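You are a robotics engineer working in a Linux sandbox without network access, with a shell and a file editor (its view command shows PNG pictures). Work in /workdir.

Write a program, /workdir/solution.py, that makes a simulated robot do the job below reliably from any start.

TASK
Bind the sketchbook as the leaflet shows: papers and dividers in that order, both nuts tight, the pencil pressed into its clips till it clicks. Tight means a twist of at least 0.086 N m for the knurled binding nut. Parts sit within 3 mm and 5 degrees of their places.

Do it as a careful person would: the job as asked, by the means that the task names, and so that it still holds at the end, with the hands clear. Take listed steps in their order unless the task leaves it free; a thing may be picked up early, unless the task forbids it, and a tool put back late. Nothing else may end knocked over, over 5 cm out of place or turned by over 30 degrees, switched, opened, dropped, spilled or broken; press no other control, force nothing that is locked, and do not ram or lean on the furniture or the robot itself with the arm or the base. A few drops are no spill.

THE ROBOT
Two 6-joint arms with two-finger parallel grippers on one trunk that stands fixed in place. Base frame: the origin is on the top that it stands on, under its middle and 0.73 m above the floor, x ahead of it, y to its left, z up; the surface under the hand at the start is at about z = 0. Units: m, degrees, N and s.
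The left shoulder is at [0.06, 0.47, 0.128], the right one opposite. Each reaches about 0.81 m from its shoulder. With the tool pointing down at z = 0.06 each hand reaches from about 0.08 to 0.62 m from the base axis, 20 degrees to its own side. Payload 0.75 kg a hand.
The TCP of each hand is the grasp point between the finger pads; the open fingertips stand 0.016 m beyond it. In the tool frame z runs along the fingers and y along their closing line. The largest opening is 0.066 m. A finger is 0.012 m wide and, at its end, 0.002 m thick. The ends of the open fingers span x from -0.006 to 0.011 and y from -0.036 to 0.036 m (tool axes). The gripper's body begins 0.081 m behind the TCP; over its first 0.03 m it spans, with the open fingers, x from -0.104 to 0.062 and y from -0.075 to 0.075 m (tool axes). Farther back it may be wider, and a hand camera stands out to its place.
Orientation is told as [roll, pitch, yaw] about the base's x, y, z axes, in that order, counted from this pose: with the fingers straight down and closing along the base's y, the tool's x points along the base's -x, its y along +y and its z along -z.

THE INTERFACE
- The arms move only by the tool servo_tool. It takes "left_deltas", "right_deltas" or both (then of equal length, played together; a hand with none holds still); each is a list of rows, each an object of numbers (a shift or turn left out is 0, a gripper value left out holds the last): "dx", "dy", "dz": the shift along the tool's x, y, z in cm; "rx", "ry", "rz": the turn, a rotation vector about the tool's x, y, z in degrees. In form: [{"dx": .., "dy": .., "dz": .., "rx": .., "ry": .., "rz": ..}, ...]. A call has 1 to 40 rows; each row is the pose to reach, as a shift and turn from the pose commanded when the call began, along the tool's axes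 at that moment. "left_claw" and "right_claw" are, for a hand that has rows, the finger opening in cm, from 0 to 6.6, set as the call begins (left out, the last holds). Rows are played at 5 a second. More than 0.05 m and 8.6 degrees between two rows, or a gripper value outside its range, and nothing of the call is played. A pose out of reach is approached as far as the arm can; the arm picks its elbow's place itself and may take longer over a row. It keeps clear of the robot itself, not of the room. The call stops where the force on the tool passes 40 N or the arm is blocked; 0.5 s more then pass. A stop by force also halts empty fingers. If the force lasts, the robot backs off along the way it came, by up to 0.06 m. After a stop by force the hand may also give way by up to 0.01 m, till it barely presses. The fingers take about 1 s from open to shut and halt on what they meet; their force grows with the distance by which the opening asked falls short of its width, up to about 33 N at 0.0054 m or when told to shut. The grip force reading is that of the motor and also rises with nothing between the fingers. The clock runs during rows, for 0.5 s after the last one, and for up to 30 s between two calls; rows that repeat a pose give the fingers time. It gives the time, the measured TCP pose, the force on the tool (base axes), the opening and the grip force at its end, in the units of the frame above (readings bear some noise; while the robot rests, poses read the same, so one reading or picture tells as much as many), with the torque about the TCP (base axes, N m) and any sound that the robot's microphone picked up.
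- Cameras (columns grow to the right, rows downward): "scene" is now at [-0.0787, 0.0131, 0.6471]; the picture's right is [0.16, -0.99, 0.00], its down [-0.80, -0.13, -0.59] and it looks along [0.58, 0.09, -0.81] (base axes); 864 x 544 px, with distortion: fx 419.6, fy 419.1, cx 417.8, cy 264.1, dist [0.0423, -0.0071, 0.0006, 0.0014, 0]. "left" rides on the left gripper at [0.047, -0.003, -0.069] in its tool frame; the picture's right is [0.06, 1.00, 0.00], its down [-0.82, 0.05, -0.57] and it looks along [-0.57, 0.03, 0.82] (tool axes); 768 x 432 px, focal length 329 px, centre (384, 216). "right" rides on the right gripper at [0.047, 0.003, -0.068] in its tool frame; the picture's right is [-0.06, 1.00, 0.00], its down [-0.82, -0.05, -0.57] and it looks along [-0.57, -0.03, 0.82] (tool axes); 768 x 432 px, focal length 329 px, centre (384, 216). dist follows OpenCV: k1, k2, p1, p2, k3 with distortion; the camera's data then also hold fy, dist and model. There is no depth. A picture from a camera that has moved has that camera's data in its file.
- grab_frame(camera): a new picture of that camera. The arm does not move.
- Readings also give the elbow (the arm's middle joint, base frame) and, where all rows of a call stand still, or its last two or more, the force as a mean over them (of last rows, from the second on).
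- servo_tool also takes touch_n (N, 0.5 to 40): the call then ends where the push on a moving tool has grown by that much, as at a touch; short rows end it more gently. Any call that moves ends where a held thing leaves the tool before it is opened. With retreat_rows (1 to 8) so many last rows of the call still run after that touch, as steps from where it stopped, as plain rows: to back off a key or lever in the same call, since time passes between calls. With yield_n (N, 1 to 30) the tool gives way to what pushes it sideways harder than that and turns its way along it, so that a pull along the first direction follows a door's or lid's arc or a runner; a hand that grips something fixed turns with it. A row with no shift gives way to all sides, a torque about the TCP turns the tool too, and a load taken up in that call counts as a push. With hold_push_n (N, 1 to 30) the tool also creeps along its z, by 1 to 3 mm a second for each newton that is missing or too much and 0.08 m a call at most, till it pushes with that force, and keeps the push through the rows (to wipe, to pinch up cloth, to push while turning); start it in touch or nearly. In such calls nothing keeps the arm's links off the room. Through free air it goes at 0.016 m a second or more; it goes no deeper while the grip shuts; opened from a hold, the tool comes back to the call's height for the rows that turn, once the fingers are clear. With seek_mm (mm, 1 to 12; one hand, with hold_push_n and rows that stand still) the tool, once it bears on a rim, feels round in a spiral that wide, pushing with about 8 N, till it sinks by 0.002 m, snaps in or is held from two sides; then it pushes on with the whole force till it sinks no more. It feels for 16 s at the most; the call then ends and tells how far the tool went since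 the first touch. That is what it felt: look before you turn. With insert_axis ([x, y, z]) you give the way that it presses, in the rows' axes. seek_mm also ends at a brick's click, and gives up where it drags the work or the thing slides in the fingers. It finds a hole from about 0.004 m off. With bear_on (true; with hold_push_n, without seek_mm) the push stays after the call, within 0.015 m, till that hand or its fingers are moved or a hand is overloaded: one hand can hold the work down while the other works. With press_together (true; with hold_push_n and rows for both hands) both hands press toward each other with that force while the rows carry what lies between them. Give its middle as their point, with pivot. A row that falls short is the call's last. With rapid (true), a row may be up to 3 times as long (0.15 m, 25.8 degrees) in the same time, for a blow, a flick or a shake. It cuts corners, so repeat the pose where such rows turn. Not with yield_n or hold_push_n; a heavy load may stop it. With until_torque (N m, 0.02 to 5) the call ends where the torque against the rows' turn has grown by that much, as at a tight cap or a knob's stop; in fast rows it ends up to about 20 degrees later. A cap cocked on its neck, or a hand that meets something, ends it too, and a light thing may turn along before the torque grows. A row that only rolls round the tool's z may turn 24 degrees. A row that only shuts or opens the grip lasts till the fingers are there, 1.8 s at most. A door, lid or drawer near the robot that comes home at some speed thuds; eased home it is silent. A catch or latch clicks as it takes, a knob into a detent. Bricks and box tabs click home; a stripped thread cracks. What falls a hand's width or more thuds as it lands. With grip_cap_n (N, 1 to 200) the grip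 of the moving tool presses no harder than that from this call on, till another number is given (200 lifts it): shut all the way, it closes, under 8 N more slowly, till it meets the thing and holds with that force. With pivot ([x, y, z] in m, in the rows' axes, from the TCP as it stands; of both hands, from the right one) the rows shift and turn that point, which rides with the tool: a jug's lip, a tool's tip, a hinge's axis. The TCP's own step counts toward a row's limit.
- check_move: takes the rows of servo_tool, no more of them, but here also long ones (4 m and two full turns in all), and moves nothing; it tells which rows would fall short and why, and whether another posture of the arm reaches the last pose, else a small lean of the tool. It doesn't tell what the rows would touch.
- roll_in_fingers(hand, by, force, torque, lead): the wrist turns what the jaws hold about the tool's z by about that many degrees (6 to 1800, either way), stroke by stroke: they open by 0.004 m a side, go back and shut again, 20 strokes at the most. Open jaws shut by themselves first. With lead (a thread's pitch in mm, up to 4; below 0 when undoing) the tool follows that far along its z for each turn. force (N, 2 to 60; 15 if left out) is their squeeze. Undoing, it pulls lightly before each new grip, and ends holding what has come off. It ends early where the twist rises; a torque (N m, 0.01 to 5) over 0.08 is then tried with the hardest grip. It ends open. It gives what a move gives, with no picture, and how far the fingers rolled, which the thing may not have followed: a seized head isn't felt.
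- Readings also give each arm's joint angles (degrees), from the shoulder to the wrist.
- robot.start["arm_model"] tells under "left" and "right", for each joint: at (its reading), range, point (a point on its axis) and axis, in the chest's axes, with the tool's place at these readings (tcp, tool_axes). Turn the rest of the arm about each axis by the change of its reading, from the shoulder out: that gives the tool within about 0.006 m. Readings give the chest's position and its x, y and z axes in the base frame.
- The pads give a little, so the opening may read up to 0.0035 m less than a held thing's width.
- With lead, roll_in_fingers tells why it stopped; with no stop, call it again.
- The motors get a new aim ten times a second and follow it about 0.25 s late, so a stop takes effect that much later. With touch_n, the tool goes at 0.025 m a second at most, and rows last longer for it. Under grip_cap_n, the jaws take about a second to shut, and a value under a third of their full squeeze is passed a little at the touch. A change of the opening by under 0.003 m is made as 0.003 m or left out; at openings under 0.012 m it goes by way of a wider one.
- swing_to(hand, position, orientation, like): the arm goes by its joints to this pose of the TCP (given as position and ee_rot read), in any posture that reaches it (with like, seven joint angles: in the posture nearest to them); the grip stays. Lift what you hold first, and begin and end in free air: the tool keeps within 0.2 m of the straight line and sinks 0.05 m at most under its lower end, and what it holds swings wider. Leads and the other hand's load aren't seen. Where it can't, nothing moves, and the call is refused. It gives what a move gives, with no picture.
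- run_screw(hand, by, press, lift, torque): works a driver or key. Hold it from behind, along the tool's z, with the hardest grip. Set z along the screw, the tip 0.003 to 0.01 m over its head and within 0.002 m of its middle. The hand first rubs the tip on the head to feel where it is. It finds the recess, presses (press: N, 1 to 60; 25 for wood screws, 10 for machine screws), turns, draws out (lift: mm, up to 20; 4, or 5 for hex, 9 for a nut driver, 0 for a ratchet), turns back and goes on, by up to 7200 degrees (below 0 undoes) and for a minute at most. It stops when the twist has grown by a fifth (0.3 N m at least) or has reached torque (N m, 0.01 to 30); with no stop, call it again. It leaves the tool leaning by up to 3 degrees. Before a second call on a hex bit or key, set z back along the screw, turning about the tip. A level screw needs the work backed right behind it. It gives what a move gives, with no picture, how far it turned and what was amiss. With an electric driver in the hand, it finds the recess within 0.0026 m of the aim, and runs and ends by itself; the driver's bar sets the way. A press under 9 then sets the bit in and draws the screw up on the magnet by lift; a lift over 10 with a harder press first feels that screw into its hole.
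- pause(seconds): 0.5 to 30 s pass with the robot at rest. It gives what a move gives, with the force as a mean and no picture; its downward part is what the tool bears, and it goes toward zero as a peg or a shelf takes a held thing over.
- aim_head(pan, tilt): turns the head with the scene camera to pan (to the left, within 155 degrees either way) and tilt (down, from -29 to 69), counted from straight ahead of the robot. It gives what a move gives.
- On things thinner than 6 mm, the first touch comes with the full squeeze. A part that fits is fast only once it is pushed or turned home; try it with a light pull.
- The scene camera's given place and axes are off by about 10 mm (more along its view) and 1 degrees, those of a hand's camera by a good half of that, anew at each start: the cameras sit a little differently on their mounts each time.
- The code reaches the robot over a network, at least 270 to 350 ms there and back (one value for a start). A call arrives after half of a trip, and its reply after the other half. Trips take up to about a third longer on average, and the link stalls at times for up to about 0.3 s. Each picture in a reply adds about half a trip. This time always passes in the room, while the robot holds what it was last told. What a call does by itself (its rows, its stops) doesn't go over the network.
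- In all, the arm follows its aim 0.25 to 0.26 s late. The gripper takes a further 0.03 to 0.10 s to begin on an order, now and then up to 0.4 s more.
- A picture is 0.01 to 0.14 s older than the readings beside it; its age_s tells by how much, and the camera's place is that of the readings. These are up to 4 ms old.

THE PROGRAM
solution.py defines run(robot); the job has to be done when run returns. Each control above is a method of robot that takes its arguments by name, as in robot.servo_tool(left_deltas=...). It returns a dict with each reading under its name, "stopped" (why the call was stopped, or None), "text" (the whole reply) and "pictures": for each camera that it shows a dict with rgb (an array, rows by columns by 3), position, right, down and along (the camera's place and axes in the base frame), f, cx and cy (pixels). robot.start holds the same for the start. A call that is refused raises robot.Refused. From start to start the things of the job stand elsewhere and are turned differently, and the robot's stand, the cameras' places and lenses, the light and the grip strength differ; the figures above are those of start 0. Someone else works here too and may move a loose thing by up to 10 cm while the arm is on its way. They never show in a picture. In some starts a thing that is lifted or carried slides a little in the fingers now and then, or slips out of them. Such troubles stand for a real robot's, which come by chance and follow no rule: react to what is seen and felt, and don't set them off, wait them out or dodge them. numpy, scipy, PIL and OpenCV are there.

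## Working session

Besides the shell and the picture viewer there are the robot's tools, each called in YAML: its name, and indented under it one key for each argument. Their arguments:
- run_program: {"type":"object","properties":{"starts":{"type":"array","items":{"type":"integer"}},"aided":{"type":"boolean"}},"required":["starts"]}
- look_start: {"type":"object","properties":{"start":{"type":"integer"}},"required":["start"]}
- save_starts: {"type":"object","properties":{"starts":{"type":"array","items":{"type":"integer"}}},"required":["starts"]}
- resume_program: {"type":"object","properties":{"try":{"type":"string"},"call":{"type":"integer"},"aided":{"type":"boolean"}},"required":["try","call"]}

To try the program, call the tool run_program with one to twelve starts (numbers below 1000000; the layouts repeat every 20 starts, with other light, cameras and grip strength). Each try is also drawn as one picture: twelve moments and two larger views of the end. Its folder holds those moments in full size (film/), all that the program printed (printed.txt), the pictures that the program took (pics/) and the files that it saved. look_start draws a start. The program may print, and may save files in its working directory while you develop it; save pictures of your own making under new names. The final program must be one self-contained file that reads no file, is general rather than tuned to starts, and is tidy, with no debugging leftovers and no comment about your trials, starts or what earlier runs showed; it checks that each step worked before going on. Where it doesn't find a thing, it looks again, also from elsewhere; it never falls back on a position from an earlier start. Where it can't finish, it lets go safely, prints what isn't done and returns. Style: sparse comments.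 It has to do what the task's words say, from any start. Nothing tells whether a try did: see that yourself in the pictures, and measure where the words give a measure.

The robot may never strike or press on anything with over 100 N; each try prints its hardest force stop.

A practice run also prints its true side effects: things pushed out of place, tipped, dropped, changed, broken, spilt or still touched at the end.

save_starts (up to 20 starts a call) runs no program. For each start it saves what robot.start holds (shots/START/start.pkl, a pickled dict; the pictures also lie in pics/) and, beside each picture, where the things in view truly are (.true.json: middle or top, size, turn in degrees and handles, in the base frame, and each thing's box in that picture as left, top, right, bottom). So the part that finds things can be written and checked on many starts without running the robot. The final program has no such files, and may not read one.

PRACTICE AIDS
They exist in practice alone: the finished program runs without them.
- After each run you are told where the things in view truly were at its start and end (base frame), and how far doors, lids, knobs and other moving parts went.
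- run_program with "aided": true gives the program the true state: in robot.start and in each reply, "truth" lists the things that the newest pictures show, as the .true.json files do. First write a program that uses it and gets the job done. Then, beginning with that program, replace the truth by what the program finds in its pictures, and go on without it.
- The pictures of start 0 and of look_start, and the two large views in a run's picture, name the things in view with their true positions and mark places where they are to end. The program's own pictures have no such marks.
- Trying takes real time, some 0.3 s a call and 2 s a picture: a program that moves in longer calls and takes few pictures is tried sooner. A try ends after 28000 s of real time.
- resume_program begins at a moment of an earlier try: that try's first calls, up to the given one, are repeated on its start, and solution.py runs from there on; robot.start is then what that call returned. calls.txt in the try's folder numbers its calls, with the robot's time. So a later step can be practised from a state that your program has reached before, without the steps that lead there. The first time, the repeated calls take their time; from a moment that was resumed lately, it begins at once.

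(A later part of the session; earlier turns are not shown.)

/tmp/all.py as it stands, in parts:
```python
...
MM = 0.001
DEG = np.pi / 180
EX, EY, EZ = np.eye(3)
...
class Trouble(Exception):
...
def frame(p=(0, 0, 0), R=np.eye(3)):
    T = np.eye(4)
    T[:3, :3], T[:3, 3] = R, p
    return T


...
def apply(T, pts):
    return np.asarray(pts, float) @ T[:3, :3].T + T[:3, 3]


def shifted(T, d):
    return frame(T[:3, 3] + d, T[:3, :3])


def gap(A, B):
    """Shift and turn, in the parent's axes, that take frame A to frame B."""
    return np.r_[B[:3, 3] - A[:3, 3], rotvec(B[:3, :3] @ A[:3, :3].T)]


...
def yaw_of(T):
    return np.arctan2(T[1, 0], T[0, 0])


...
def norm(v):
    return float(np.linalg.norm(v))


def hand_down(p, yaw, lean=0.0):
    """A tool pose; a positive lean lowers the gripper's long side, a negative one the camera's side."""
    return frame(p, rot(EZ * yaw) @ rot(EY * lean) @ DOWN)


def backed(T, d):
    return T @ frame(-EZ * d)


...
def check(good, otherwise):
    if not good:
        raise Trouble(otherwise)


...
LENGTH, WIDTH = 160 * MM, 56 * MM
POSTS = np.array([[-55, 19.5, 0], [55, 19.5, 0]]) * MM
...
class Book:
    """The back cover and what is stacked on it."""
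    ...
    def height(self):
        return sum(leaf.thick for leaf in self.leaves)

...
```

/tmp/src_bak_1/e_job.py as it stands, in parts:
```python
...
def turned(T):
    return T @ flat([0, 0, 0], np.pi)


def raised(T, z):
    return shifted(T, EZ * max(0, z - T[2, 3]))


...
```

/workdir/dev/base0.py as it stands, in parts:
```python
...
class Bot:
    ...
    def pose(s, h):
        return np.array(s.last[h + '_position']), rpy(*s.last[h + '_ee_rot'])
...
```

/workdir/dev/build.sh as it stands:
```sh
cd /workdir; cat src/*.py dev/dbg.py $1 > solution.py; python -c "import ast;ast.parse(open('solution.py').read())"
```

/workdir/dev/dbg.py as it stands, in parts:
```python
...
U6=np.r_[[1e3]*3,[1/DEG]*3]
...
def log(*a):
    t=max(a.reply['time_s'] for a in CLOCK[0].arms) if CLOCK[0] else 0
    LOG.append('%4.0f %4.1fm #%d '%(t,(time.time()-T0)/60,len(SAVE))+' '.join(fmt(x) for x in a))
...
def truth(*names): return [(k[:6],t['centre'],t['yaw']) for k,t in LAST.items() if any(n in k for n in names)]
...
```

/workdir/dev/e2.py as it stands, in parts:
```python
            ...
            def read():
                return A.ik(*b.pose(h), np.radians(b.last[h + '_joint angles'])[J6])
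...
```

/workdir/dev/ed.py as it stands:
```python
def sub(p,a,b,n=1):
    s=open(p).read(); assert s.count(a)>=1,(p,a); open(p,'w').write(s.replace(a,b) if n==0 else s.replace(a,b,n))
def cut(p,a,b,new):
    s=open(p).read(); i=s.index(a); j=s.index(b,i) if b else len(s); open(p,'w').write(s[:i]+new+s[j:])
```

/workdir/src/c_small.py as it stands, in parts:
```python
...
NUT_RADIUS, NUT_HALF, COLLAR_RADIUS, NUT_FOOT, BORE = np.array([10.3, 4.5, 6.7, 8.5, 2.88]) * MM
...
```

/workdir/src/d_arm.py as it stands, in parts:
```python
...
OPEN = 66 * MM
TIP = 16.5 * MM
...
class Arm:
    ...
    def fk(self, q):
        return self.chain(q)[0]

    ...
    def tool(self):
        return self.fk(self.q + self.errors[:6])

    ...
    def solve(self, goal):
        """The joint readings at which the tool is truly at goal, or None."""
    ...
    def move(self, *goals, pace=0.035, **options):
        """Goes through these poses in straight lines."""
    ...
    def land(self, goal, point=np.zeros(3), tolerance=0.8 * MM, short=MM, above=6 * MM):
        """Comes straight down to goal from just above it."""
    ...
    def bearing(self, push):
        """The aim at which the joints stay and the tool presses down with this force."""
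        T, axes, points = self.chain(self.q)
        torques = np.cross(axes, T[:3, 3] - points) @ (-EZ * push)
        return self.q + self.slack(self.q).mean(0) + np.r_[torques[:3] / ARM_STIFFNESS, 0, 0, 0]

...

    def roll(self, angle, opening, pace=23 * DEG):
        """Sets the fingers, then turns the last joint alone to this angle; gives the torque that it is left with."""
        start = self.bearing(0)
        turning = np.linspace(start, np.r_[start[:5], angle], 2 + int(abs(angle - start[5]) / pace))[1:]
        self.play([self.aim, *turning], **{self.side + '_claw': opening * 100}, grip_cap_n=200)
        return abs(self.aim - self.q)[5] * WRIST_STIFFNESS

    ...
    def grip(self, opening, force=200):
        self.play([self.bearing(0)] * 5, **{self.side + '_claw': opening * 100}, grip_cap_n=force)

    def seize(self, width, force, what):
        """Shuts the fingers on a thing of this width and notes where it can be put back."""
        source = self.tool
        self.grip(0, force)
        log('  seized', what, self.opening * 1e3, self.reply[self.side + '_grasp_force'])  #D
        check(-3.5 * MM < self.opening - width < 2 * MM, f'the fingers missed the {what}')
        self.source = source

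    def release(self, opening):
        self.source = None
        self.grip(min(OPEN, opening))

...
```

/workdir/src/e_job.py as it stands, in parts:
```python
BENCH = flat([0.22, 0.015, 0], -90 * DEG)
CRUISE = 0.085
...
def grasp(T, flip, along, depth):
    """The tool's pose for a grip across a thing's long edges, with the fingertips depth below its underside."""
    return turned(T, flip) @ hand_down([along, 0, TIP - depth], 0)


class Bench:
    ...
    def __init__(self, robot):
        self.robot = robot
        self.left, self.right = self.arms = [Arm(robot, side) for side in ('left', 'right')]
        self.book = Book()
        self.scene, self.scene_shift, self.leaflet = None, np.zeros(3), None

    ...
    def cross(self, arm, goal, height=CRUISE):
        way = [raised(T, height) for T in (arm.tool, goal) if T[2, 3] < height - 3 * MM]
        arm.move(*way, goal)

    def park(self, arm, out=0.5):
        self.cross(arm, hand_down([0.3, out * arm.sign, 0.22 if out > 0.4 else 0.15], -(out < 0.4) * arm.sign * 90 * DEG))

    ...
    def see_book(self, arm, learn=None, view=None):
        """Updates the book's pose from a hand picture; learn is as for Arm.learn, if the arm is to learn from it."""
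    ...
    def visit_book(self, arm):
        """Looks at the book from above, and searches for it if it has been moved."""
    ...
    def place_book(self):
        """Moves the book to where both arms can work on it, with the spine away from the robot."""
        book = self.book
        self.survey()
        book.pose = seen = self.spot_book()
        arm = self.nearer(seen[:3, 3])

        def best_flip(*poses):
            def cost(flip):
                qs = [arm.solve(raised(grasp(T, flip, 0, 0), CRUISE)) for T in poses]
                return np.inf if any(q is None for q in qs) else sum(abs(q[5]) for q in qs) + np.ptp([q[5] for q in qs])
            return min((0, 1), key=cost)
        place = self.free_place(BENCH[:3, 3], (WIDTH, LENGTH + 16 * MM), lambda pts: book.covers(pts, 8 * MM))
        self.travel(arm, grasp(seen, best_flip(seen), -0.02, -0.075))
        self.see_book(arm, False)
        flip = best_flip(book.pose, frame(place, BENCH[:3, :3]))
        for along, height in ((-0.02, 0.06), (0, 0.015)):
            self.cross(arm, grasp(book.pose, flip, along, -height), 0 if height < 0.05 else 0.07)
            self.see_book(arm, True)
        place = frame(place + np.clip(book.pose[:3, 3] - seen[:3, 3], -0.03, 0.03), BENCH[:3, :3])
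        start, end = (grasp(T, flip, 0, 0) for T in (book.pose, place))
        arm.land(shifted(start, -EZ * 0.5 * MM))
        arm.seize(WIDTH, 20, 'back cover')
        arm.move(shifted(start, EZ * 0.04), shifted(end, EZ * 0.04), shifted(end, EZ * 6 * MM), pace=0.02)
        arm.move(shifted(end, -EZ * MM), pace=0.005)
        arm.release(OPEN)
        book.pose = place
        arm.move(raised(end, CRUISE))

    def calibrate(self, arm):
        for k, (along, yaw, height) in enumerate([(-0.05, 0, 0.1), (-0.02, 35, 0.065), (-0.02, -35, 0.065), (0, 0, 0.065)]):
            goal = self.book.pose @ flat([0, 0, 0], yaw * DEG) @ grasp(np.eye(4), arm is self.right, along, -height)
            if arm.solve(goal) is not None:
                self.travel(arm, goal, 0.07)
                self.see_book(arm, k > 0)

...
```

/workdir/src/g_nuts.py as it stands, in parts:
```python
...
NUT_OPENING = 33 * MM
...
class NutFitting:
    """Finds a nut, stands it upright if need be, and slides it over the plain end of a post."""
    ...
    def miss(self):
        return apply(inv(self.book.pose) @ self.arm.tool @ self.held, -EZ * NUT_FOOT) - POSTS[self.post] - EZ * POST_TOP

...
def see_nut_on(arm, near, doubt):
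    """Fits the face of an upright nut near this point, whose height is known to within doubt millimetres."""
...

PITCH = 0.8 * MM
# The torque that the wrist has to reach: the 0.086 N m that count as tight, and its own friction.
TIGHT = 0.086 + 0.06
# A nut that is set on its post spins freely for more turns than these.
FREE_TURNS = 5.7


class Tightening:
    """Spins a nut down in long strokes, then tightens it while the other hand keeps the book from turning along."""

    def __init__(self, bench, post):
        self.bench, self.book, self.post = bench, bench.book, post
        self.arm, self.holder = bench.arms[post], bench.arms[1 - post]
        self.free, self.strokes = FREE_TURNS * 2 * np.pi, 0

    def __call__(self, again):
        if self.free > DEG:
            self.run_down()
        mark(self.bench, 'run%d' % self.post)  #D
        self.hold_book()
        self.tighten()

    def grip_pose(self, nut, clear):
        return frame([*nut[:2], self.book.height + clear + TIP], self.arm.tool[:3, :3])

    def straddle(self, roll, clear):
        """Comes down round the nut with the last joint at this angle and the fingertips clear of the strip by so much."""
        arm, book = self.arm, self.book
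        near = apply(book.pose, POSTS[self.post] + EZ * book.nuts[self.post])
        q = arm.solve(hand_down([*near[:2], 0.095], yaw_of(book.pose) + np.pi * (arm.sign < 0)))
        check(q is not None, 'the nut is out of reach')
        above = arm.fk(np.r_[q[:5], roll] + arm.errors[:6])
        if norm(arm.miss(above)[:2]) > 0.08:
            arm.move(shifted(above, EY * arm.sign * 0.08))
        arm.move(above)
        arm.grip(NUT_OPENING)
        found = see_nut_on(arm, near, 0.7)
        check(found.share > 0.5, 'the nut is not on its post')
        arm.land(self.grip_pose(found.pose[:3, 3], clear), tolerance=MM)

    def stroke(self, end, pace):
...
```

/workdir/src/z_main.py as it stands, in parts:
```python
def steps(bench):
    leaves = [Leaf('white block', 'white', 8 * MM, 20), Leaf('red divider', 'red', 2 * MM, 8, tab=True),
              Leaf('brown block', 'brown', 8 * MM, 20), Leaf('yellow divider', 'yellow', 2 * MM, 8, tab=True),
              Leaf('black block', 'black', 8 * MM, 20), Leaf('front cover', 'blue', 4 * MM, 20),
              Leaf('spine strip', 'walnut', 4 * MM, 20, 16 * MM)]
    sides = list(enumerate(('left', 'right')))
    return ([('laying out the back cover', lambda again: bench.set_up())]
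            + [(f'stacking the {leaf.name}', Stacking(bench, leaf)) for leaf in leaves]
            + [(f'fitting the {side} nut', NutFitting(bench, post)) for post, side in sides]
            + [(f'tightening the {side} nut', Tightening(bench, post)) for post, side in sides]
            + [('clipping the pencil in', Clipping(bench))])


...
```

```bash
cd /workdir; cut -c1-330 runs/038*/log.txt | head -50; cat runs/038*/times.txt | awk '{printf "%s:%s:%s:%s  ", $1,substr($2,1,3),$3,$4}'
```

```text
 790  0.1m #1 book 0.77 0.78 [0.87 1.14 2.31 0.10 -0.72 -0.14] [0.21 -0.35 -0.25 1.34 0.75 -0.73]
 796  0.2m #1   nut on 0.60 0.95 [189.1 51.9 52.3]
 806  0.3m #2     back [187.5 53.4 60.9]
 811  1.0m #2     screw 13 {} turned -340.88 twist -0.08 open 19.30 [186.8 54.7 59.7] [-2.10 7.80 -0.50] [-0.44 -0.09 0.08] [('back c', [0.175, 0.004, 0.025], -90.0), ('knurle', [0.195, 0.059, 0.05], -106.0), ('knurle', [0.195, -0.051, 0.051], -151.0)]
 815  1.2m #2     back [186.6 54.9 60.0]
 817  1.2m #2     centred [0.31 -0.60 0.47 -0.18 -0.13 0.31]
 822  2.0m #2     screw 13 {} turned -340.60 twist -0.11 open 19.60 [187.6 54.7 57.7] [3.10 -6.30 -0.10] [0.21 -0.01 0.12] [('back c', [0.175, 0.006, 0.025], -90.0), ('knurle', [0.194, 0.061, 0.049], -87.0), ('knurle', [0.194, -0.049, 0.051], -152.0)]
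 827  2.6m #2     back [186.5 54.5 57.6]
 828  2.7m #2     centred [0.13 -1.62 0.38 -0.29 -0.04 0.32]
 833  3.6m #2     screw 13 {} turned -340.88 twist -0.03 open 19.50 [188.0 55.3 57.8] [1.30 -1.70 -3.20] [-0.12 -0.26 -0.02] [('back c', [0.175, 0.007, 0.025], -90.0), ('knurle', [0.195, 0.061, 0.049], -65.0), ('knurle', [0.194, -0.048, 0.051], -152.0)]
 838  4.1m #2     back [187.2 55.3 58.0]
 839  4.1m #2     centred [0.45 -1.44 -0.11 -0.20 -0.03 -0.19]
 844  5.1m #2     screw 13 {} turned -341.07 twist -0.07 open 19.60 [186.9 55.9 57.5] [2.10 -6.30 -2.00] [0.18 -0.02 0.09] [('back c', [0.173, 0.008, 0.025], -91.0), ('knurle', [0.193, 0.063, 0.048], -40.0), ('knurle', [0.192, -0.047, 0.051], -152.0)]
 849  5.7m #2     back [186.0 55.5 58.2]
 851  5.7m #2     centred [0.77 -1.25 0.29 -0.08 -0.11 0.11]
 856  6.8m #2     screw 13 {} turned -340.69 twist -0.07 open 19.30 [186.0 53.7 57.5] [2.20 -9.10 -3.00] [-0.17 -0.03 0.07] [('back c', [0.17, 0.008, 0.025], -92.0), ('knurle', [0.192, 0.062, 0.047], -19.0), ('knurle', [0.187, -0.048, 0.051], -154.0)]
 860  7.6m #2     back [184.7 53.2 58.1]
 862  7.7m #2     centred [0.47 -0.66 0.19 -0.11 0.19 0.02]
 867  8.7m #2     screw 13 {} turned -340.40 twist -0.10 open 19.30 [185.5 52.8 57.7] [0.10 -0.40 -5.60] [-0.53 -0.06 0.09] [('back c', [0.169, 0.008, 0.025], -93.0), ('knurle', [0.191, 0.061, 0.047], 2.0), ('knurle', [0.186, -0.048, 0.051], -155.0)]
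 872  9.3m #2     back [184.3 52.6 58.3]
 874  9.4m #2     centred [0.09 -0.45 -0.22 0.01 -0.00 -0.09]
 882 11.0m #2     screw 20 {'until_torque': 0.11} turned -339.32 twist -0.27 open 18.70 [187.5 57.7 53.1] [1.10 -2.70 11.7] [0.19 -0.06 0.39] [('back c', [0.174, 0.124, 0.025], 127.0), ('knurle', [0.192, 0.069, 0.046], 51.0), ('knurle', [0.125, 0.156, 0.051], 66.0)]
 885 11.9m #2     back [186.9 57.5 53.2]
 887 12.1m #2     centred [1.25 0.04 0.23 -0.27 -0.19 -0.16]
 891 12.8m #2     screw 20 {'until_torque': 0.11} turned -97.55 twist -0.29 open 19.80 [184.7 56.1 53.7] [1.10 -6.50 13.7] [0.14 0.07 0.41] [('back c', [0.134, 0.057, 0.027], -153.0), ('knurle', [0.193, 0.062, 0.047], 117.0), ('knurle', [0.095, 0.012, 0.052], 145.0)]
 894 13.4m #2     back [185.9 56.4 52.9]
 896 13.8m #2     centred [1.01 -0.55 -0.11 -0.07 -0.14 0.03]
 900 14.6m #2     screw 20 {'until_torque': 0.16} turned -98.42 twist -0.05 open 0.00 [190.1 58.7 52.6] [-0.30 9.30 6.30] [-0.34 -0.29 -0.02] [('back c', [0.138, 0.038, 0.025], -156.0), ('knurle', [0.196, 0.042, 0.046], 117.0), ('knurle', [0.095, -0.002, 0.051], 142.0)]
 904 15.2m #2 MARK tight0 call 406
 917 15.3m #3 book 0.21 0.25 [39.4 -10.6 1.18 -0.23 -0.40 15.7] [0.52 0.25 0.02 -0.39 3.54 -3.38]
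 928 15.4m #3 leaflet 528.00
 928 15.4m #4 spot front cover 0.70 [127.5 27.5 36.0] -160.00
 938 15.6m #5 book 0.75 0.71 [0.76 -0.35 3.68 -0.53 -0.58 0.40] [0.52 0.25 0.02 -0.39 3.54 -3.38]
 945 15.6m #5   nut on 0.66 0.75 [87.4 -17.8 52.9]
 954 15.7m #6     back [85.6 -19.0 60.2]
 957 16.0m #6     screw 13 {} turned 46.93 twist 33.35 open 19.30 [83.8 -15.8 59.8] [1.20 4.50 7.00] [-0.42 -0.17 0.05] [('back c', [0.137, 0.025, 0.025], -160.0), ('knurle', [0.196, 0.026, 0.046], 113.0), ('knurle', [0.092, -0.012, 0.051], 92.0)]
 959 16.1m #6     back [83.4 -16.0 58.8]
 961 16.1m #6     centred [3.76 -0.58 1.76 1.09 0.09 48.3]
 961 16.1m #6 refused row 2 steps farther than a row can; nothing moved
 963 16.2m #6     screw 13 {} turned 0.10 twist 32.94 open 19.30 [83.1 -18.0 58.2] [0.90 5.20 0.60] [-0.24 0.03 0.04] [('back c', [0.136, 0.025, 0.025], -160.0), ('knurle', [0.195, 0.025, 0.046], 113.0), ('knurle', [0.091, -0.012, 0.051], 92.0)]
 965 16.3m #6     back [83.0 -18.1 58.3]
 970 16.4m #6     centred [2.73 5.73 -1.04 1.23 2.10 104.4]
 974 16.8m #6     screw 13 {} turned 75.23 twist 9.87 open 17.70 [76.0 -16.3 60.8] [0.10 -3.00 7.10] [-0.36 -0.07 0.08] [('back c', [0.136, 0.022, 0.025], -160.0), ('knurle', [0.195, 0.023, 0.046], 114.0), ('knurle', [0.091, -0.015, 0.051], 19.0)]
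 977 17.0m #6 STOP stopped in row 12 (right hand): the arm was blocked (hand on something outside); the commanded pose is now the measured one
Traceback (most recent call last):
  File "solution.py", line 1813, in run
    resumed(job)
    ~~~~~~~^^^^^
  File "solution.py", line 1853, in resumed
    back(-end)
369:ser:787.8:2.0  370:ser:789.7:1.3  371:gra:-1.0:0.9  372:ser:792.1:1.2  373:ser:794.0:1.4  374:ser:795.9:1.1  375:gra:-1.0:0.8  376:ser:799.0:1.9  377:ser:800.3:0.9  378:ser:802.6:1.5  379:ser:805.9:2.1  380:ser:810.6:45.7  381:ser:815.4:10.3  382:ser:817.1:1.1  383:ser:821.9:47.4  384:ser:826.7:38.4  385:ser:828.4:1.5  386:ser:833.0:54.2  387:ser:837.7:32.7  388:ser:839.4:1.1  389:ser:844.1:55.6  390:ser:848.8:36.9  391:ser:850.7:1.5  392:ser:855.6:63.7  393:ser:860.4:51.7  394:ser:862.3:1.6  395:ser:867.0:62.8  396:ser:871.6:38.9  397:ser:873.6:1.7  398:ser:881.5:98.7  399:ser:884.7:50.5  400:ser:886.8:16.9  401:ser:891.0:36.4  402:ser:893.7:41.4  403:ser:895.8:20.2  404:ser:900.1:47.4  405:ser:902.0:23.8  406:ser:904.5:11.3  407:ser:909.6:3.3  408:ser:915.1:3.7  409:ser:917.0:1.2  410:gra:-1.0:0.6  411:ser:922.4:2.9  412:ser:927.9:3.3  413:aim:929.4:0.8  414:gra:-1.0:0.8  415:ser:936.5:4.6  416:ser:938.4:1.2  417:gra:-1.0:0.6  418:ser:940.8:1.1  419:ser:942.7:1.1  420:ser:944.6:1.0  421:gra:-1.0:0.6  422:ser:947.7:1.6  423:ser:949.0:0.8  424:ser:951.3:1.2  425:ser:954.1:1.8  426:ser:956.8:14.6  427:ser:959.1:5.7  428:ser:961.4:1.6  430:ser:963.2:6.0  431:ser:965.4:5.8  432:ser:969.9:5.9  433:ser:973.6:24.0  434:ser:977.0:11.5  
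```

```bash
cd /workdir && grep -n "NUT_FOOT\b.*=\|NUT_RADIUS.*=" src/*.py | head -3 && python - <<'EOF'
exec(open('dev/ed.py').read())
s=open('src/g_nuts.py').read()
i=s.index('PITCH = 0.8 * MM')
s=s[:i]+'''PITCH = 0.8 * MM
# The torque that the wrist has to reach: the 0.086 N m that count as tight, and its own friction.
TIGHT = 0.086 + 0.06
# A nut that is set on its post spins freely for more turns than these.
FREE_TURNS = 5.7


class Screwing:
    """Spins a nut down in long strokes, and tightens it while the other hand keeps the book from turning along."""

    def __init__(self, bench, post):
        self.bench, self.book, self.post = bench, bench.book, post
        self.arm, self.holder = bench.arms[post], bench.arms[1 - post]
        self.free, self.firm_strokes = FREE_TURNS * 2 * np.pi, 0

    def grip_pose(self, nut, clear, ahead):
        """The fingertips clear the strip by so much, and the nut lies so far ahead of the wrist's axis."""
        return frame([*nut[:2], self.book.height + clear + TIP], self.arm.tool[:3, :3]) @ frame(-EX * ahead)

    def straddle(self, roll, clear, ahead=0.0):
        """Comes down round the nut with the last joint at this angle."""
        arm, book = self.arm, self.book
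        near = apply(book.pose, POSTS[self.post] + EZ * book.nuts[self.post])
        q = arm.solve(hand_down([*near[:2], 0.095], yaw_of(book.pose) + np.pi * (arm.sign < 0)))
        check(q is not None, 'the nut is out of reach')
        above = arm.fk(np.r_[q[:5], roll] + arm.errors[:6])
        if norm(arm.miss(above)[:2]) > 0.08:
            arm.move(shifted(above, EY * arm.sign * 0.08))
        arm.move(above)
        arm.grip(NUT_OPENING)
        found = see_nut_on(arm, near, 0.7)
        check(found.share > 0.5, 'the nut is not on its post')
        arm.land(self.grip_pose(found.pose[:3, 3], clear, ahead), tolerance=MM)

    def centre(self, clear, ahead=0.0):
        """Looks at the nut between the open fingers and brings the hand back to it; gives its height."""
        arm = self.arm
        found = see_nut_on(arm, np.r_[arm.tool[:2, 3], self.book.nuts[self.post]], 1)
        check(found.share > 0.5, 'the nut is not between the fingers')
        goal = self.grip_pose(found.pose[:3, 3], clear, ahead)
        log('    off', arm.miss(goal)[:3] * 1e3)  #D
        if norm(arm.miss(goal)[:3]) > 1.6 * MM:
            arm.move(goal, pace=0.005)
        return found.pose[2, 3]

    def stroke(self, end, pace, push):
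        arm = self.arm
        twist = arm.roll(end, 0, pace, push)
        log('    spun', twist, arm.opening * 1e3, arm.tool[:3, 3] * 1e3, truth('knurl', 'back'))  #D
        check(abs(arm.opening - 2 * NUT_RADIUS) < 3 * MM, 'the fingers lost the nut')
        return twist

    def run_down(self, again):
        """Bears lightly on the nut, so that the hand follows the thread and the book stays on the table."""
        arm, clear = self.arm, 5.5 * MM
        end = arm.clockwise * (arm.limits[5, 1] - 4 * DEG)
        self.bench.square_book(arm)
        self.bench.park(self.holder)
        self.straddle(arm.q[5], clear)
        while self.free > DEG:
            sweep = min(self.free, 2 * abs(end))
            arm.roll(end - arm.clockwise * sweep, NUT_OPENING)
            self.centre(clear)
            self.free -= sweep
            self.book.nuts[self.post] -= PITCH * sweep / (2 * np.pi)
            self.stroke(end, 23 * DEG, 11)
        arm.roll(0, NUT_OPENING)
        arm.move(raised(arm.tool, 0.1), pace=0.015)

    def hold_book(self):
        """Comes round the far end of the book, leaning away from the other hand."""
        holder = self.holder
        self.bench.square_book(holder)
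        end = turned(self.book.pose, holder.sign > 0)
        goal = backed(end @ hand_down([70 * MM, 0, 22 * MM], 0, 30 * DEG), TIP)
        holder.move(raised(holder.tool, 0.1), shifted(goal, EZ * 0.07))
        holder.move(shifted(goal, EZ * 0.03), goal, pace=0.012)
        log('  holder', holder.miss(goal) * U6)  #D
        check(norm(holder.miss(goal)[:3]) < 8 * MM, 'the fingers did not pass round the book')

    def tighten(self, again):
        """Turns, with the gripper's long side away from the other hand, till two strokes have ended tight."""
        arm, holder, clear, ahead = self.arm, self.holder, 3 * MM, 2 * MM
        middle, seated = arm.limits[5, 1] - 62 * DEG, self.book.height + NUT_FOOT
        start, end = middle + arm.clockwise * np.array([-54, 54]) * DEG
        self.hold_book()
        self.straddle(middle, clear, ahead)
        for k in range(12):
            arm.roll(start, NUT_OPENING)
            if k == 0:
                holder.grip(0, 20)
                check(abs(holder.opening - WIDTH) < 4 * MM, 'the fingers missed the book')
            down = self.centre(clear, ahead) < seated + 2 * MM
            self.firm_strokes += self.stroke(end, 10 * DEG, 0) > TIGHT and down
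            if self.firm_strokes >= 2:
                break
        else:
            raise Trouble('the nut does not come tight')
        arm.grip(NUT_OPENING)
        holder.grip(OPEN)
        arm.move(raised(arm.tool, 0.1), pace=0.015)
        holder.move(backed(holder.tool, 0.06), pace=0.02)
'''
open('src/g_nuts.py','w').write(s)
sub('src/d_arm.py','def roll(self, angle, opening, pace=23 * DEG):','def roll(self, angle, opening, pace=23 * DEG, push=0):')
sub('src/d_arm.py','''        start = self.bearing(0)
        turning = np.linspace(start, np.r_[start[:5], angle], 2 + int(abs(angle - start[5]) / pace))[1:]
''','''        start = self.bearing(push)
        turning = np.linspace(start, np.r_[start[:5], angle], 2 + int(abs(angle - start[5]) / pace))
''')
sub('src/z_main.py',"""    sides = list(enumerate(('left', 'right')))
""","""    nuts = [(side, NutFitting(bench, post), Screwing(bench, post)) for post, side in enumerate(('left', 'right'))]
""")
sub('src/z_main.py',"""            + [(f'fitting the {side} nut', NutFitting(bench, post)) for post, side in sides]
            + [(f'tightening the {side} nut', Tightening(bench, post)) for post, side in sides]
""","""            + [(f'fitting the {side} nut', fitting) for side, fitting, _ in nuts]
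            + [(f'running the {side} nut down', screwing.run_down) for side, _, screwing in nuts]
            + [(f'tightening the {side} nut', screwing.tighten) for side, _, screwing in nuts]
""")
cut('src/e_job.py',"        start, end = (grasp(T, flip, 0, 0) for T in (book.pose, place))","    def calibrate(self, arm):",'''        self.carry_book(arm, flip, place)

    def carry_book(self, arm, flip, place):
        start, end = (grasp(T, flip, 0, 0) for T in (self.book.pose, place))
        arm.land(shifted(start, -EZ * 0.5 * MM))
        arm.seize(WIDTH, 20, 'back cover')
        arm.move(shifted(start, EZ * 0.04), shifted(end, EZ * 0.04), shifted(end, EZ * 6 * MM), pace=0.02)
        arm.move(shifted(end, -EZ * MM), pace=0.005)
        arm.release(OPEN)
        self.book.pose = self.place = place
        arm.move(raised(end, CRUISE))

    def square_book(self, arm):
        """Looks at the book, and puts it back if it has turned so far that a hand can't get at its end."""
        self.visit_book(arm)
        if abs(gap(self.place, self.book.pose)[5]) > 18 * DEG:
            self.cross(arm, grasp(self.book.pose, arm is self.right, 0, -self.book.height - 0.02))
            self.see_book(arm)
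            self.carry_book(arm, arm is self.right, self.place)
            self.visit_book(arm)

''')
sub('src/e_job.py',"        self.book = Book()\n","        self.book, self.place = Book(), BENCH\n")
EOF
sed -n '/def place_book/,/def calibrate/p' src/e_job.py; cat src/f_leaves.py
```

```text
src/c_small.py:4:NUT_RADIUS, NUT_HALF, COLLAR_RADIUS, NUT_FOOT, BORE = np.array([10.3, 4.5, 6.7, 8.5, 2.88]) * MM
    def place_book(self):
        """Moves the book to where both arms can work on it, with the spine away from the robot."""
        book = self.book
        self.survey()
        book.pose = seen = self.spot_book()
        arm = self.nearer(seen[:3, 3])

        def best_flip(*poses):
            def cost(flip):
                qs = [arm.solve(raised(grasp(T, flip, 0, 0), CRUISE)) for T in poses]
                return np.inf if any(q is None for q in qs) else sum(abs(q[5]) for q in qs) + np.ptp([q[5] for q in qs])
            return min((0, 1), key=cost)
        place = self.free_place(BENCH[:3, 3], (WIDTH, LENGTH + 16 * MM), lambda pts: book.covers(pts, 8 * MM))
        self.travel(arm, grasp(seen, best_flip(seen), -0.02, -0.075))
        self.see_book(arm, False)
        flip = best_flip(book.pose, frame(place, BENCH[:3, :3]))
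        for along, height in ((-0.02, 0.06), (0, 0.015)):
            self.cross(arm, grasp(book.pose, flip, along, -height), 0 if height < 0.05 else 0.07)
            self.see_book(arm, True)
        place = frame(place + np.clip(book.pose[:3, 3] - seen[:3, 3], -0.03, 0.03), BENCH[:3, :3])
        self.carry_book(arm, flip, place)

    def carry_book(self, arm, flip, place):
        start, end = (grasp(T, flip, 0, 0) for T in (self.book.pose, place))
        arm.land(shifted(start, -EZ * 0.5 * MM))
        arm.seize(WIDTH, 20, 'back cover')
        arm.move(shifted(start, EZ * 0.04), shifted(end, EZ * 0.04), shifted(end, EZ * 6 * MM), pace=0.02)
        arm.move(shifted(end, -EZ * MM), pace=0.005)
        arm.release(OPEN)
        self.book.pose = self.place = place
        arm.move(raised(end, CRUISE))

    def square_book(self, arm):
        """Looks at the book, and puts it back if it has turned so far that a hand can't get at its end."""
        self.visit_book(arm)
        if abs(gap(self.place, self.book.pose)[5]) > 18 * DEG:
            self.cross(arm, grasp(self.book.pose, arm is self.right, 0, -self.book.height - 0.02))
            self.see_book(arm)
            self.carry_book(arm, arm is self.right, self.place)
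            self.visit_book(arm)

    def calibrate(self, arm):


class Stacking:
    """Takes one leaf and threads it onto the posts."""

    def __init__(self, bench, leaf):
        self.bench, self.book, self.leaf = bench, bench.book, leaf
        self.arm, self.held = None, None

    def __call__(self, again):
        bench, leaf = self.bench, self.leaf
        if again:
            if self.held is not None and self.lies_right():
                return
            bench.survey()
        leaf.pose, self.held = bench.spot(leaf, RISER), None
        self.arm = bench.nearer(leaf.pose[:3, 3])
        self.pick()
        self.thread()
        check(self.lies_right(), f'the {leaf.name} does not lie flat on the stack')

    def see(self, view, floors):
        """Updates the pose of the leaf, which lies at about one of these heights."""
        leaf = self.leaf
        score, guess = max((find_leaf(view, leaf, level(leaf.pose, z), 0.045, 9) for z in floors), key=lambda match: match[0])
        found = fit_leaf(view, leaf, guess, spread(10, 8, 5, 4))
        flat_one = fit_leaf(view, leaf, level(found.pose, min(floors, key=lambda z: abs(z - found.pose[2, 3]))), spread(10, 1.5, 1, 4))
        lies_level = flat_one.hits > 0.85 * found.hits and tilt_of(found.pose) < 4 * DEG
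        pose = level(flat_one.pose, min(floors, key=lambda z: abs(z - flat_one.pose[2, 3]))) if lies_level else found.pose
        sides = [stands_out(view, apply(T, leaf.holes + EZ * leaf.thick), HOLE_RADIUS) for T in (pose, turned(pose))]
        log(leaf.name, score, found.share, flat_one.share, lies_level, sides, gap(leaf.pose, found.pose) * U6, pose[2, 3] * 1e3)  #D
        keep('pick', view, T=pose, leaf=leaf.name)  #D
        check(score > 0.35 and max(found.share, flat_one.share) > 0.4, f'the {leaf.name} is not where it was')
        leaf.pose = turned(pose, leaf.width == WIDTH and sides[1] > 1.5 * sides[0] + 0.05)

    def pick(self):
        arm, leaf, flip = self.arm, self.leaf, self.arm is self.bench.right
        if leaf.width < WIDTH and yaw_of(leaf.pose) > -90 * DEG:
            leaf.pose = turned(leaf.pose)
        floors, heights = (RISER, 0, BOARD), [0.06, 0.018]
        for _ in range(4):
            height, before = heights[0], leaf.pose
            goal = shifted(grasp(leaf.pose, flip, -0.022, 2 * MM), EZ * height)
            self.bench.travel(arm, goal, CRUISE * (height > 0.03))
            self.see(arm.look(), floors)
            change = gap(before, leaf.pose)
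            if abs(change[5]) > 20 * DEG or (height < 0.03 and norm(change[:3]) > 12 * MM):
                heights = [0.06, 0.018]
            elif len(heights) == 1:
                break
            else:
                heights = heights[1:]
        else:
            raise Trouble(f'the {leaf.name} does not lie still')
        goal = grasp(leaf.pose, flip, -0.022, 2 * MM if leaf.pose[2, 3] > BOARD + 3 * MM else 0.5 * MM)
        arm.grip(min(OPEN, leaf.width + 14 * MM))
        arm.land(goal, short=0.5 * MM)
        log('at', arm.miss(goal) * U6)  #D
        self.held = inv(arm.tool) @ leaf.pose
        arm.seize(leaf.width, leaf.squeeze, leaf.name)

    def see_held(self):
        arm, leaf, view = self.arm, self.leaf, self.arm.look()
        found = fit_leaf(view, leaf, arm.tool @ self.held, spread(3, 3, 3, 3))
        log('  held', found.share, gap(self.held, inv(arm.tool) @ found.pose) * U6)  #D
        keep('held', view, T=found.pose, leaf=leaf.name)  #D
        check(abs(arm.opening - leaf.width) < 4 * MM and found.share > 0.35, f'the {leaf.name} is not in the fingers')
        view.hide(apply(found.pose, leaf.corners()))
        self.held = inv(arm.tool) @ found.pose
        return view

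    def over(self, z, aside=0.0):
        """The tool's pose that has the leaf's underside this far over the tops of the posts."""
        return self.book.pose @ frame([0, POSTS[0, 1] - self.leaf.holes[0, 1] - aside, POST_TOP + z]) @ inv(self.held)

    def holes(self):
        return apply(inv(self.book.pose) @ self.arm.tool @ self.held, self.leaf.holes) - POSTS - EZ * POST_TOP

    def thread(self):
        arm, leaf, book = self.arm, self.leaf, self.book
        aside = 31 * MM if leaf.width == WIDTH else 19 * MM
        self.bench.travel(arm, self.over(12 * MM, aside), 0.07)
        for _ in range(7):
            arm.move(self.over(8 * MM, aside), pace=0.01)
            self.bench.see_posts(self.see_held(), [0, 1])
            middle = apply(self.held, leaf.holes.mean(0))
            arm.move(self.over(7 * MM), pace=0.01)
            arm.line_up(self.over(-0.5 * MM), middle)
            log('  lined', self.holes().ravel() * 1e3)  #D
            for _ in range(2):
                arm.sink(apply(self.over(-4 * MM), middle)[2], middle)
                if not -2.5 * MM < self.holes()[:, 2].mean() < -0.7 * MM:
                    break
            self.see_held()
            log('  seen', self.holes().ravel() * 1e3)  #D
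            if self.holes()[:, 2].max() < -1.8 * MM:
                break
            arm.move(shifted(arm.tool, EZ * 12 * MM), pace=0.01)
        else:
            raise Trouble(f'the {leaf.name} does not go onto the posts')
        tips = -apply(inv(self.held), EZ * TIP)[2]
        arm.move(self.over(book.height + max(tips, 0) + 1.5 * MM - POST_TOP), pace=0.004)
        log('  lowered', self.holes().ravel() * 1e3)  #D
        arm.release(leaf.width + 10 * MM)
        arm.move(raised(shifted(arm.tool, EZ * 0.03), 0.07), pace=0.015)
        arm.grip(OPEN)
        book.pose = level(book.pose, 0)

    def lies_right(self):
        """Looks whether the leaf lies on the stack with both posts through it; if so it becomes part of the book."""
        arm, leaf, book = self.arm, self.leaf, self.book
        self.bench.travel(arm, grasp(book.pose, arm is self.bench.right, -0.03, -max(0.07, book.height + 0.05)))
        view, seat = arm.look(), book.pose @ book.seat(leaf)
        found = fit_leaf(view, leaf, seat, spread(3, 1.5, 3, 3))
        miss = apply(inv(seat) @ found.pose, leaf.holes) - leaf.holes
        colour = sample(view.likeness(leaf.colour), view.pixel(apply(seat, leaf.holes * [0.7, 1, 0] + EZ * leaf.thick)))
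        log('  lies', found.share, colour, miss.ravel() * 1e3)  #D
        keep('lies', view, T=found.pose, leaf=leaf.name)  #D
        right = found.share > 0.45 and colour.max() > 0.3 and np.abs(miss[:, 1]).max() < 5 * MM and miss[:, 2].max() < 4.5 * MM
        if right:
            book.leaves.append(leaf)
        return right
```

```bash
cd /workdir && sh dev/build.sh && python -c "
import ast;ast.parse(open('solution.py').read())" && python -m pyflakes solution.py 2>/dev/null | head; nproc
```

```text
2
```

run_program:
  starts: [6,11]

```text
start 6: the program ran to its end; ended at 993 s after 454 calls; force stops 1, the hardest at 46 N; side effects: none; picture: runs/039_start6/film.png
truly, at the start (base frame, m): back cover middle [0.322, 0.049, 0.025], turned 81.0 degrees; white paper block middle [0.348, 0.352, 0.03], turned -89.0 degrees; red divider card middle [0.336, -0.27, 0.027], turned -73.0 degrees; brown paper block middle [0.435, 0.353, 0.03], turned -89.0 degrees; yellow divider card middle [0.252, -0.295, 0.027], turned -73.0 degrees; black paper block middle [0.261, 0.35, 0.03], turned -89.0 degrees; front cover middle [0.419, -0.246, 0.033], turned -73.0 degrees; walnut spine strip middle [0.301, -0.151, 0.028], turned 17.0 degrees; knurled binding nut middle [0.224, 0.234, 0.025], turned 60.0 degrees; knurled binding nut middle [0.321, 0.245, 0.025], turned 93.0 degrees; orange pocket pencil middle [0.411, 0.227, 0.029], turned 1.0 degrees; cover parts board middle [0.333, -0.24, 0.016], turned -73.0 degrees; leaflet middle [0.617, 0.06, 0.133], turned -91.0 degrees; paper parts board middle [0.354, 0.322, 0.016], turned -89.0 degrees
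truly, at the end (base frame, m): back cover middle [0.315, 0.158, 0.035], turned -53.0 degrees; white paper block middle [0.316, 0.16, 0.018], turned -53.0 degrees; red divider card middle [0.318, 0.156, 0.023], turned -53.0 degrees; brown paper block middle [0.315, 0.159, 0.028], turned -53.0 degrees; yellow divider card middle [0.318, 0.155, 0.033], turned -53.0 degrees; black paper block middle [0.315, 0.158, 0.038], turned -53.0 degrees; front cover middle [0.315, 0.156, 0.049], turned -53.0 degrees; walnut spine strip middle [0.331, 0.168, 0.05], turned 127.0 degrees; knurled binding nut middle [0.282, 0.275, 0.025], turned 56.0 degrees; knurled binding nut middle [0.298, 0.21, 0.068], turned 68.0 degrees; orange pocket pencil middle [0.42, 0.245, 0.029], turned 1.0 degrees; paper parts board middle [0.365, 0.339, 0.016], turned -89.0 degrees; cover parts board middle [0.333, -0.24, 0.016], turned -73.0 degrees
fitting the left nut: the posts are not where they were
fitting the left nut: the posts are not where they were
fitting the left nut: the posts are not where they were
fitting the left nut: the posts are not where they were
fitting the left nut: the posts are not where they were
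not done: fitting the left nut, fitting the right nut, running the left nut down, running the right nut down, tightening the left nut, tightening the right nut, clipping the pencil in

start 11: the program ran to its end; ended at 555 s after 290 calls; force stops 0; side effects: none; picture: runs/039_start11/film.png
truly, at the start (base frame, m): back cover middle [0.326, -0.009, 0.025], turned 23.0 degrees; white paper block middle [0.31, 0.322, 0.03], turned -88.0 degrees; red divider card middle [0.243, -0.262, 0.027], turned -104.0 degrees; brown paper block middle [0.397, 0.325, 0.03], turned -88.0 degrees; yellow divider card middle [0.158, -0.242, 0.027], turned -104.0 degrees; black paper block middle [0.223, 0.32, 0.03], turned -88.0 degrees; front cover middle [0.327, -0.284, 0.033], turned -104.0 degrees; walnut spine strip middle [0.273, -0.142, 0.028], turned -14.0 degrees; knurled binding nut middle [0.106, 0.176, 0.007], turned 179.0 degrees; knurled binding nut middle [0.257, 0.182, 0.025], turned -116.0 degrees; orange pocket pencil middle [0.375, 0.199, 0.029], turned 2.0 degrees; leaflet middle [0.569, 0.04, 0.133], turned -90.0 degrees; cover parts board middle [0.255, -0.236, 0.016], turned -104.0 degrees; paper parts board middle [0.317, 0.292, 0.016], turned -88.0 degrees
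truly, at the end (base frame, m): back cover middle [0.22, 0.03, 0.025], turned -92.0 degrees; white paper block middle [0.22, 0.03, 0.008], turned -92.0 degrees; red divider card middle [0.22, 0.025, 0.013], turned -92.0 degrees; brown paper block middle [0.221, 0.03, 0.018], turned -92.0 degrees; yellow divider card middle [0.158, -0.242, 0.027], turned -104.0 degrees; black paper block middle [0.223, 0.32, 0.03], turned -88.0 degrees; front cover middle [0.327, -0.284, 0.033], turned -104.0 degrees; walnut spine strip middle [0.273, -0.142, 0.028], turned -14.0 degrees; knurled binding nut middle [0.106, 0.176, 0.007], turned 179.0 degrees; knurled binding nut middle [0.257, 0.182, 0.025], turned -116.0 degrees; orange pocket pencil middle [0.375, 0.199, 0.029], turned 2.0 degrees; paper parts board middle [0.317, 0.292, 0.016], turned -88.0 degrees; cover parts board middle [0.255, -0.236, 0.016], turned -104.0 degrees
stacking the red divider: the red divider is not in the fingers
stacking the yellow divider: the yellow divider does not lie still
stacking the yellow divider: the yellow divider is not where it was
stacking the yellow divider: the yellow divider does not lie still
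stacking the yellow divider: the yellow divider does not lie still
stacking the yellow divider: the yellow divider is not where it was
not done: stacking the yellow divider, stacking the black block, stacking the front cover, stacking the spine strip, fitting the left nut, fitting the right nut, running the left nut down, running the right nut down, tightening the left nut, tightening the right nut, clipping the pencil in
```

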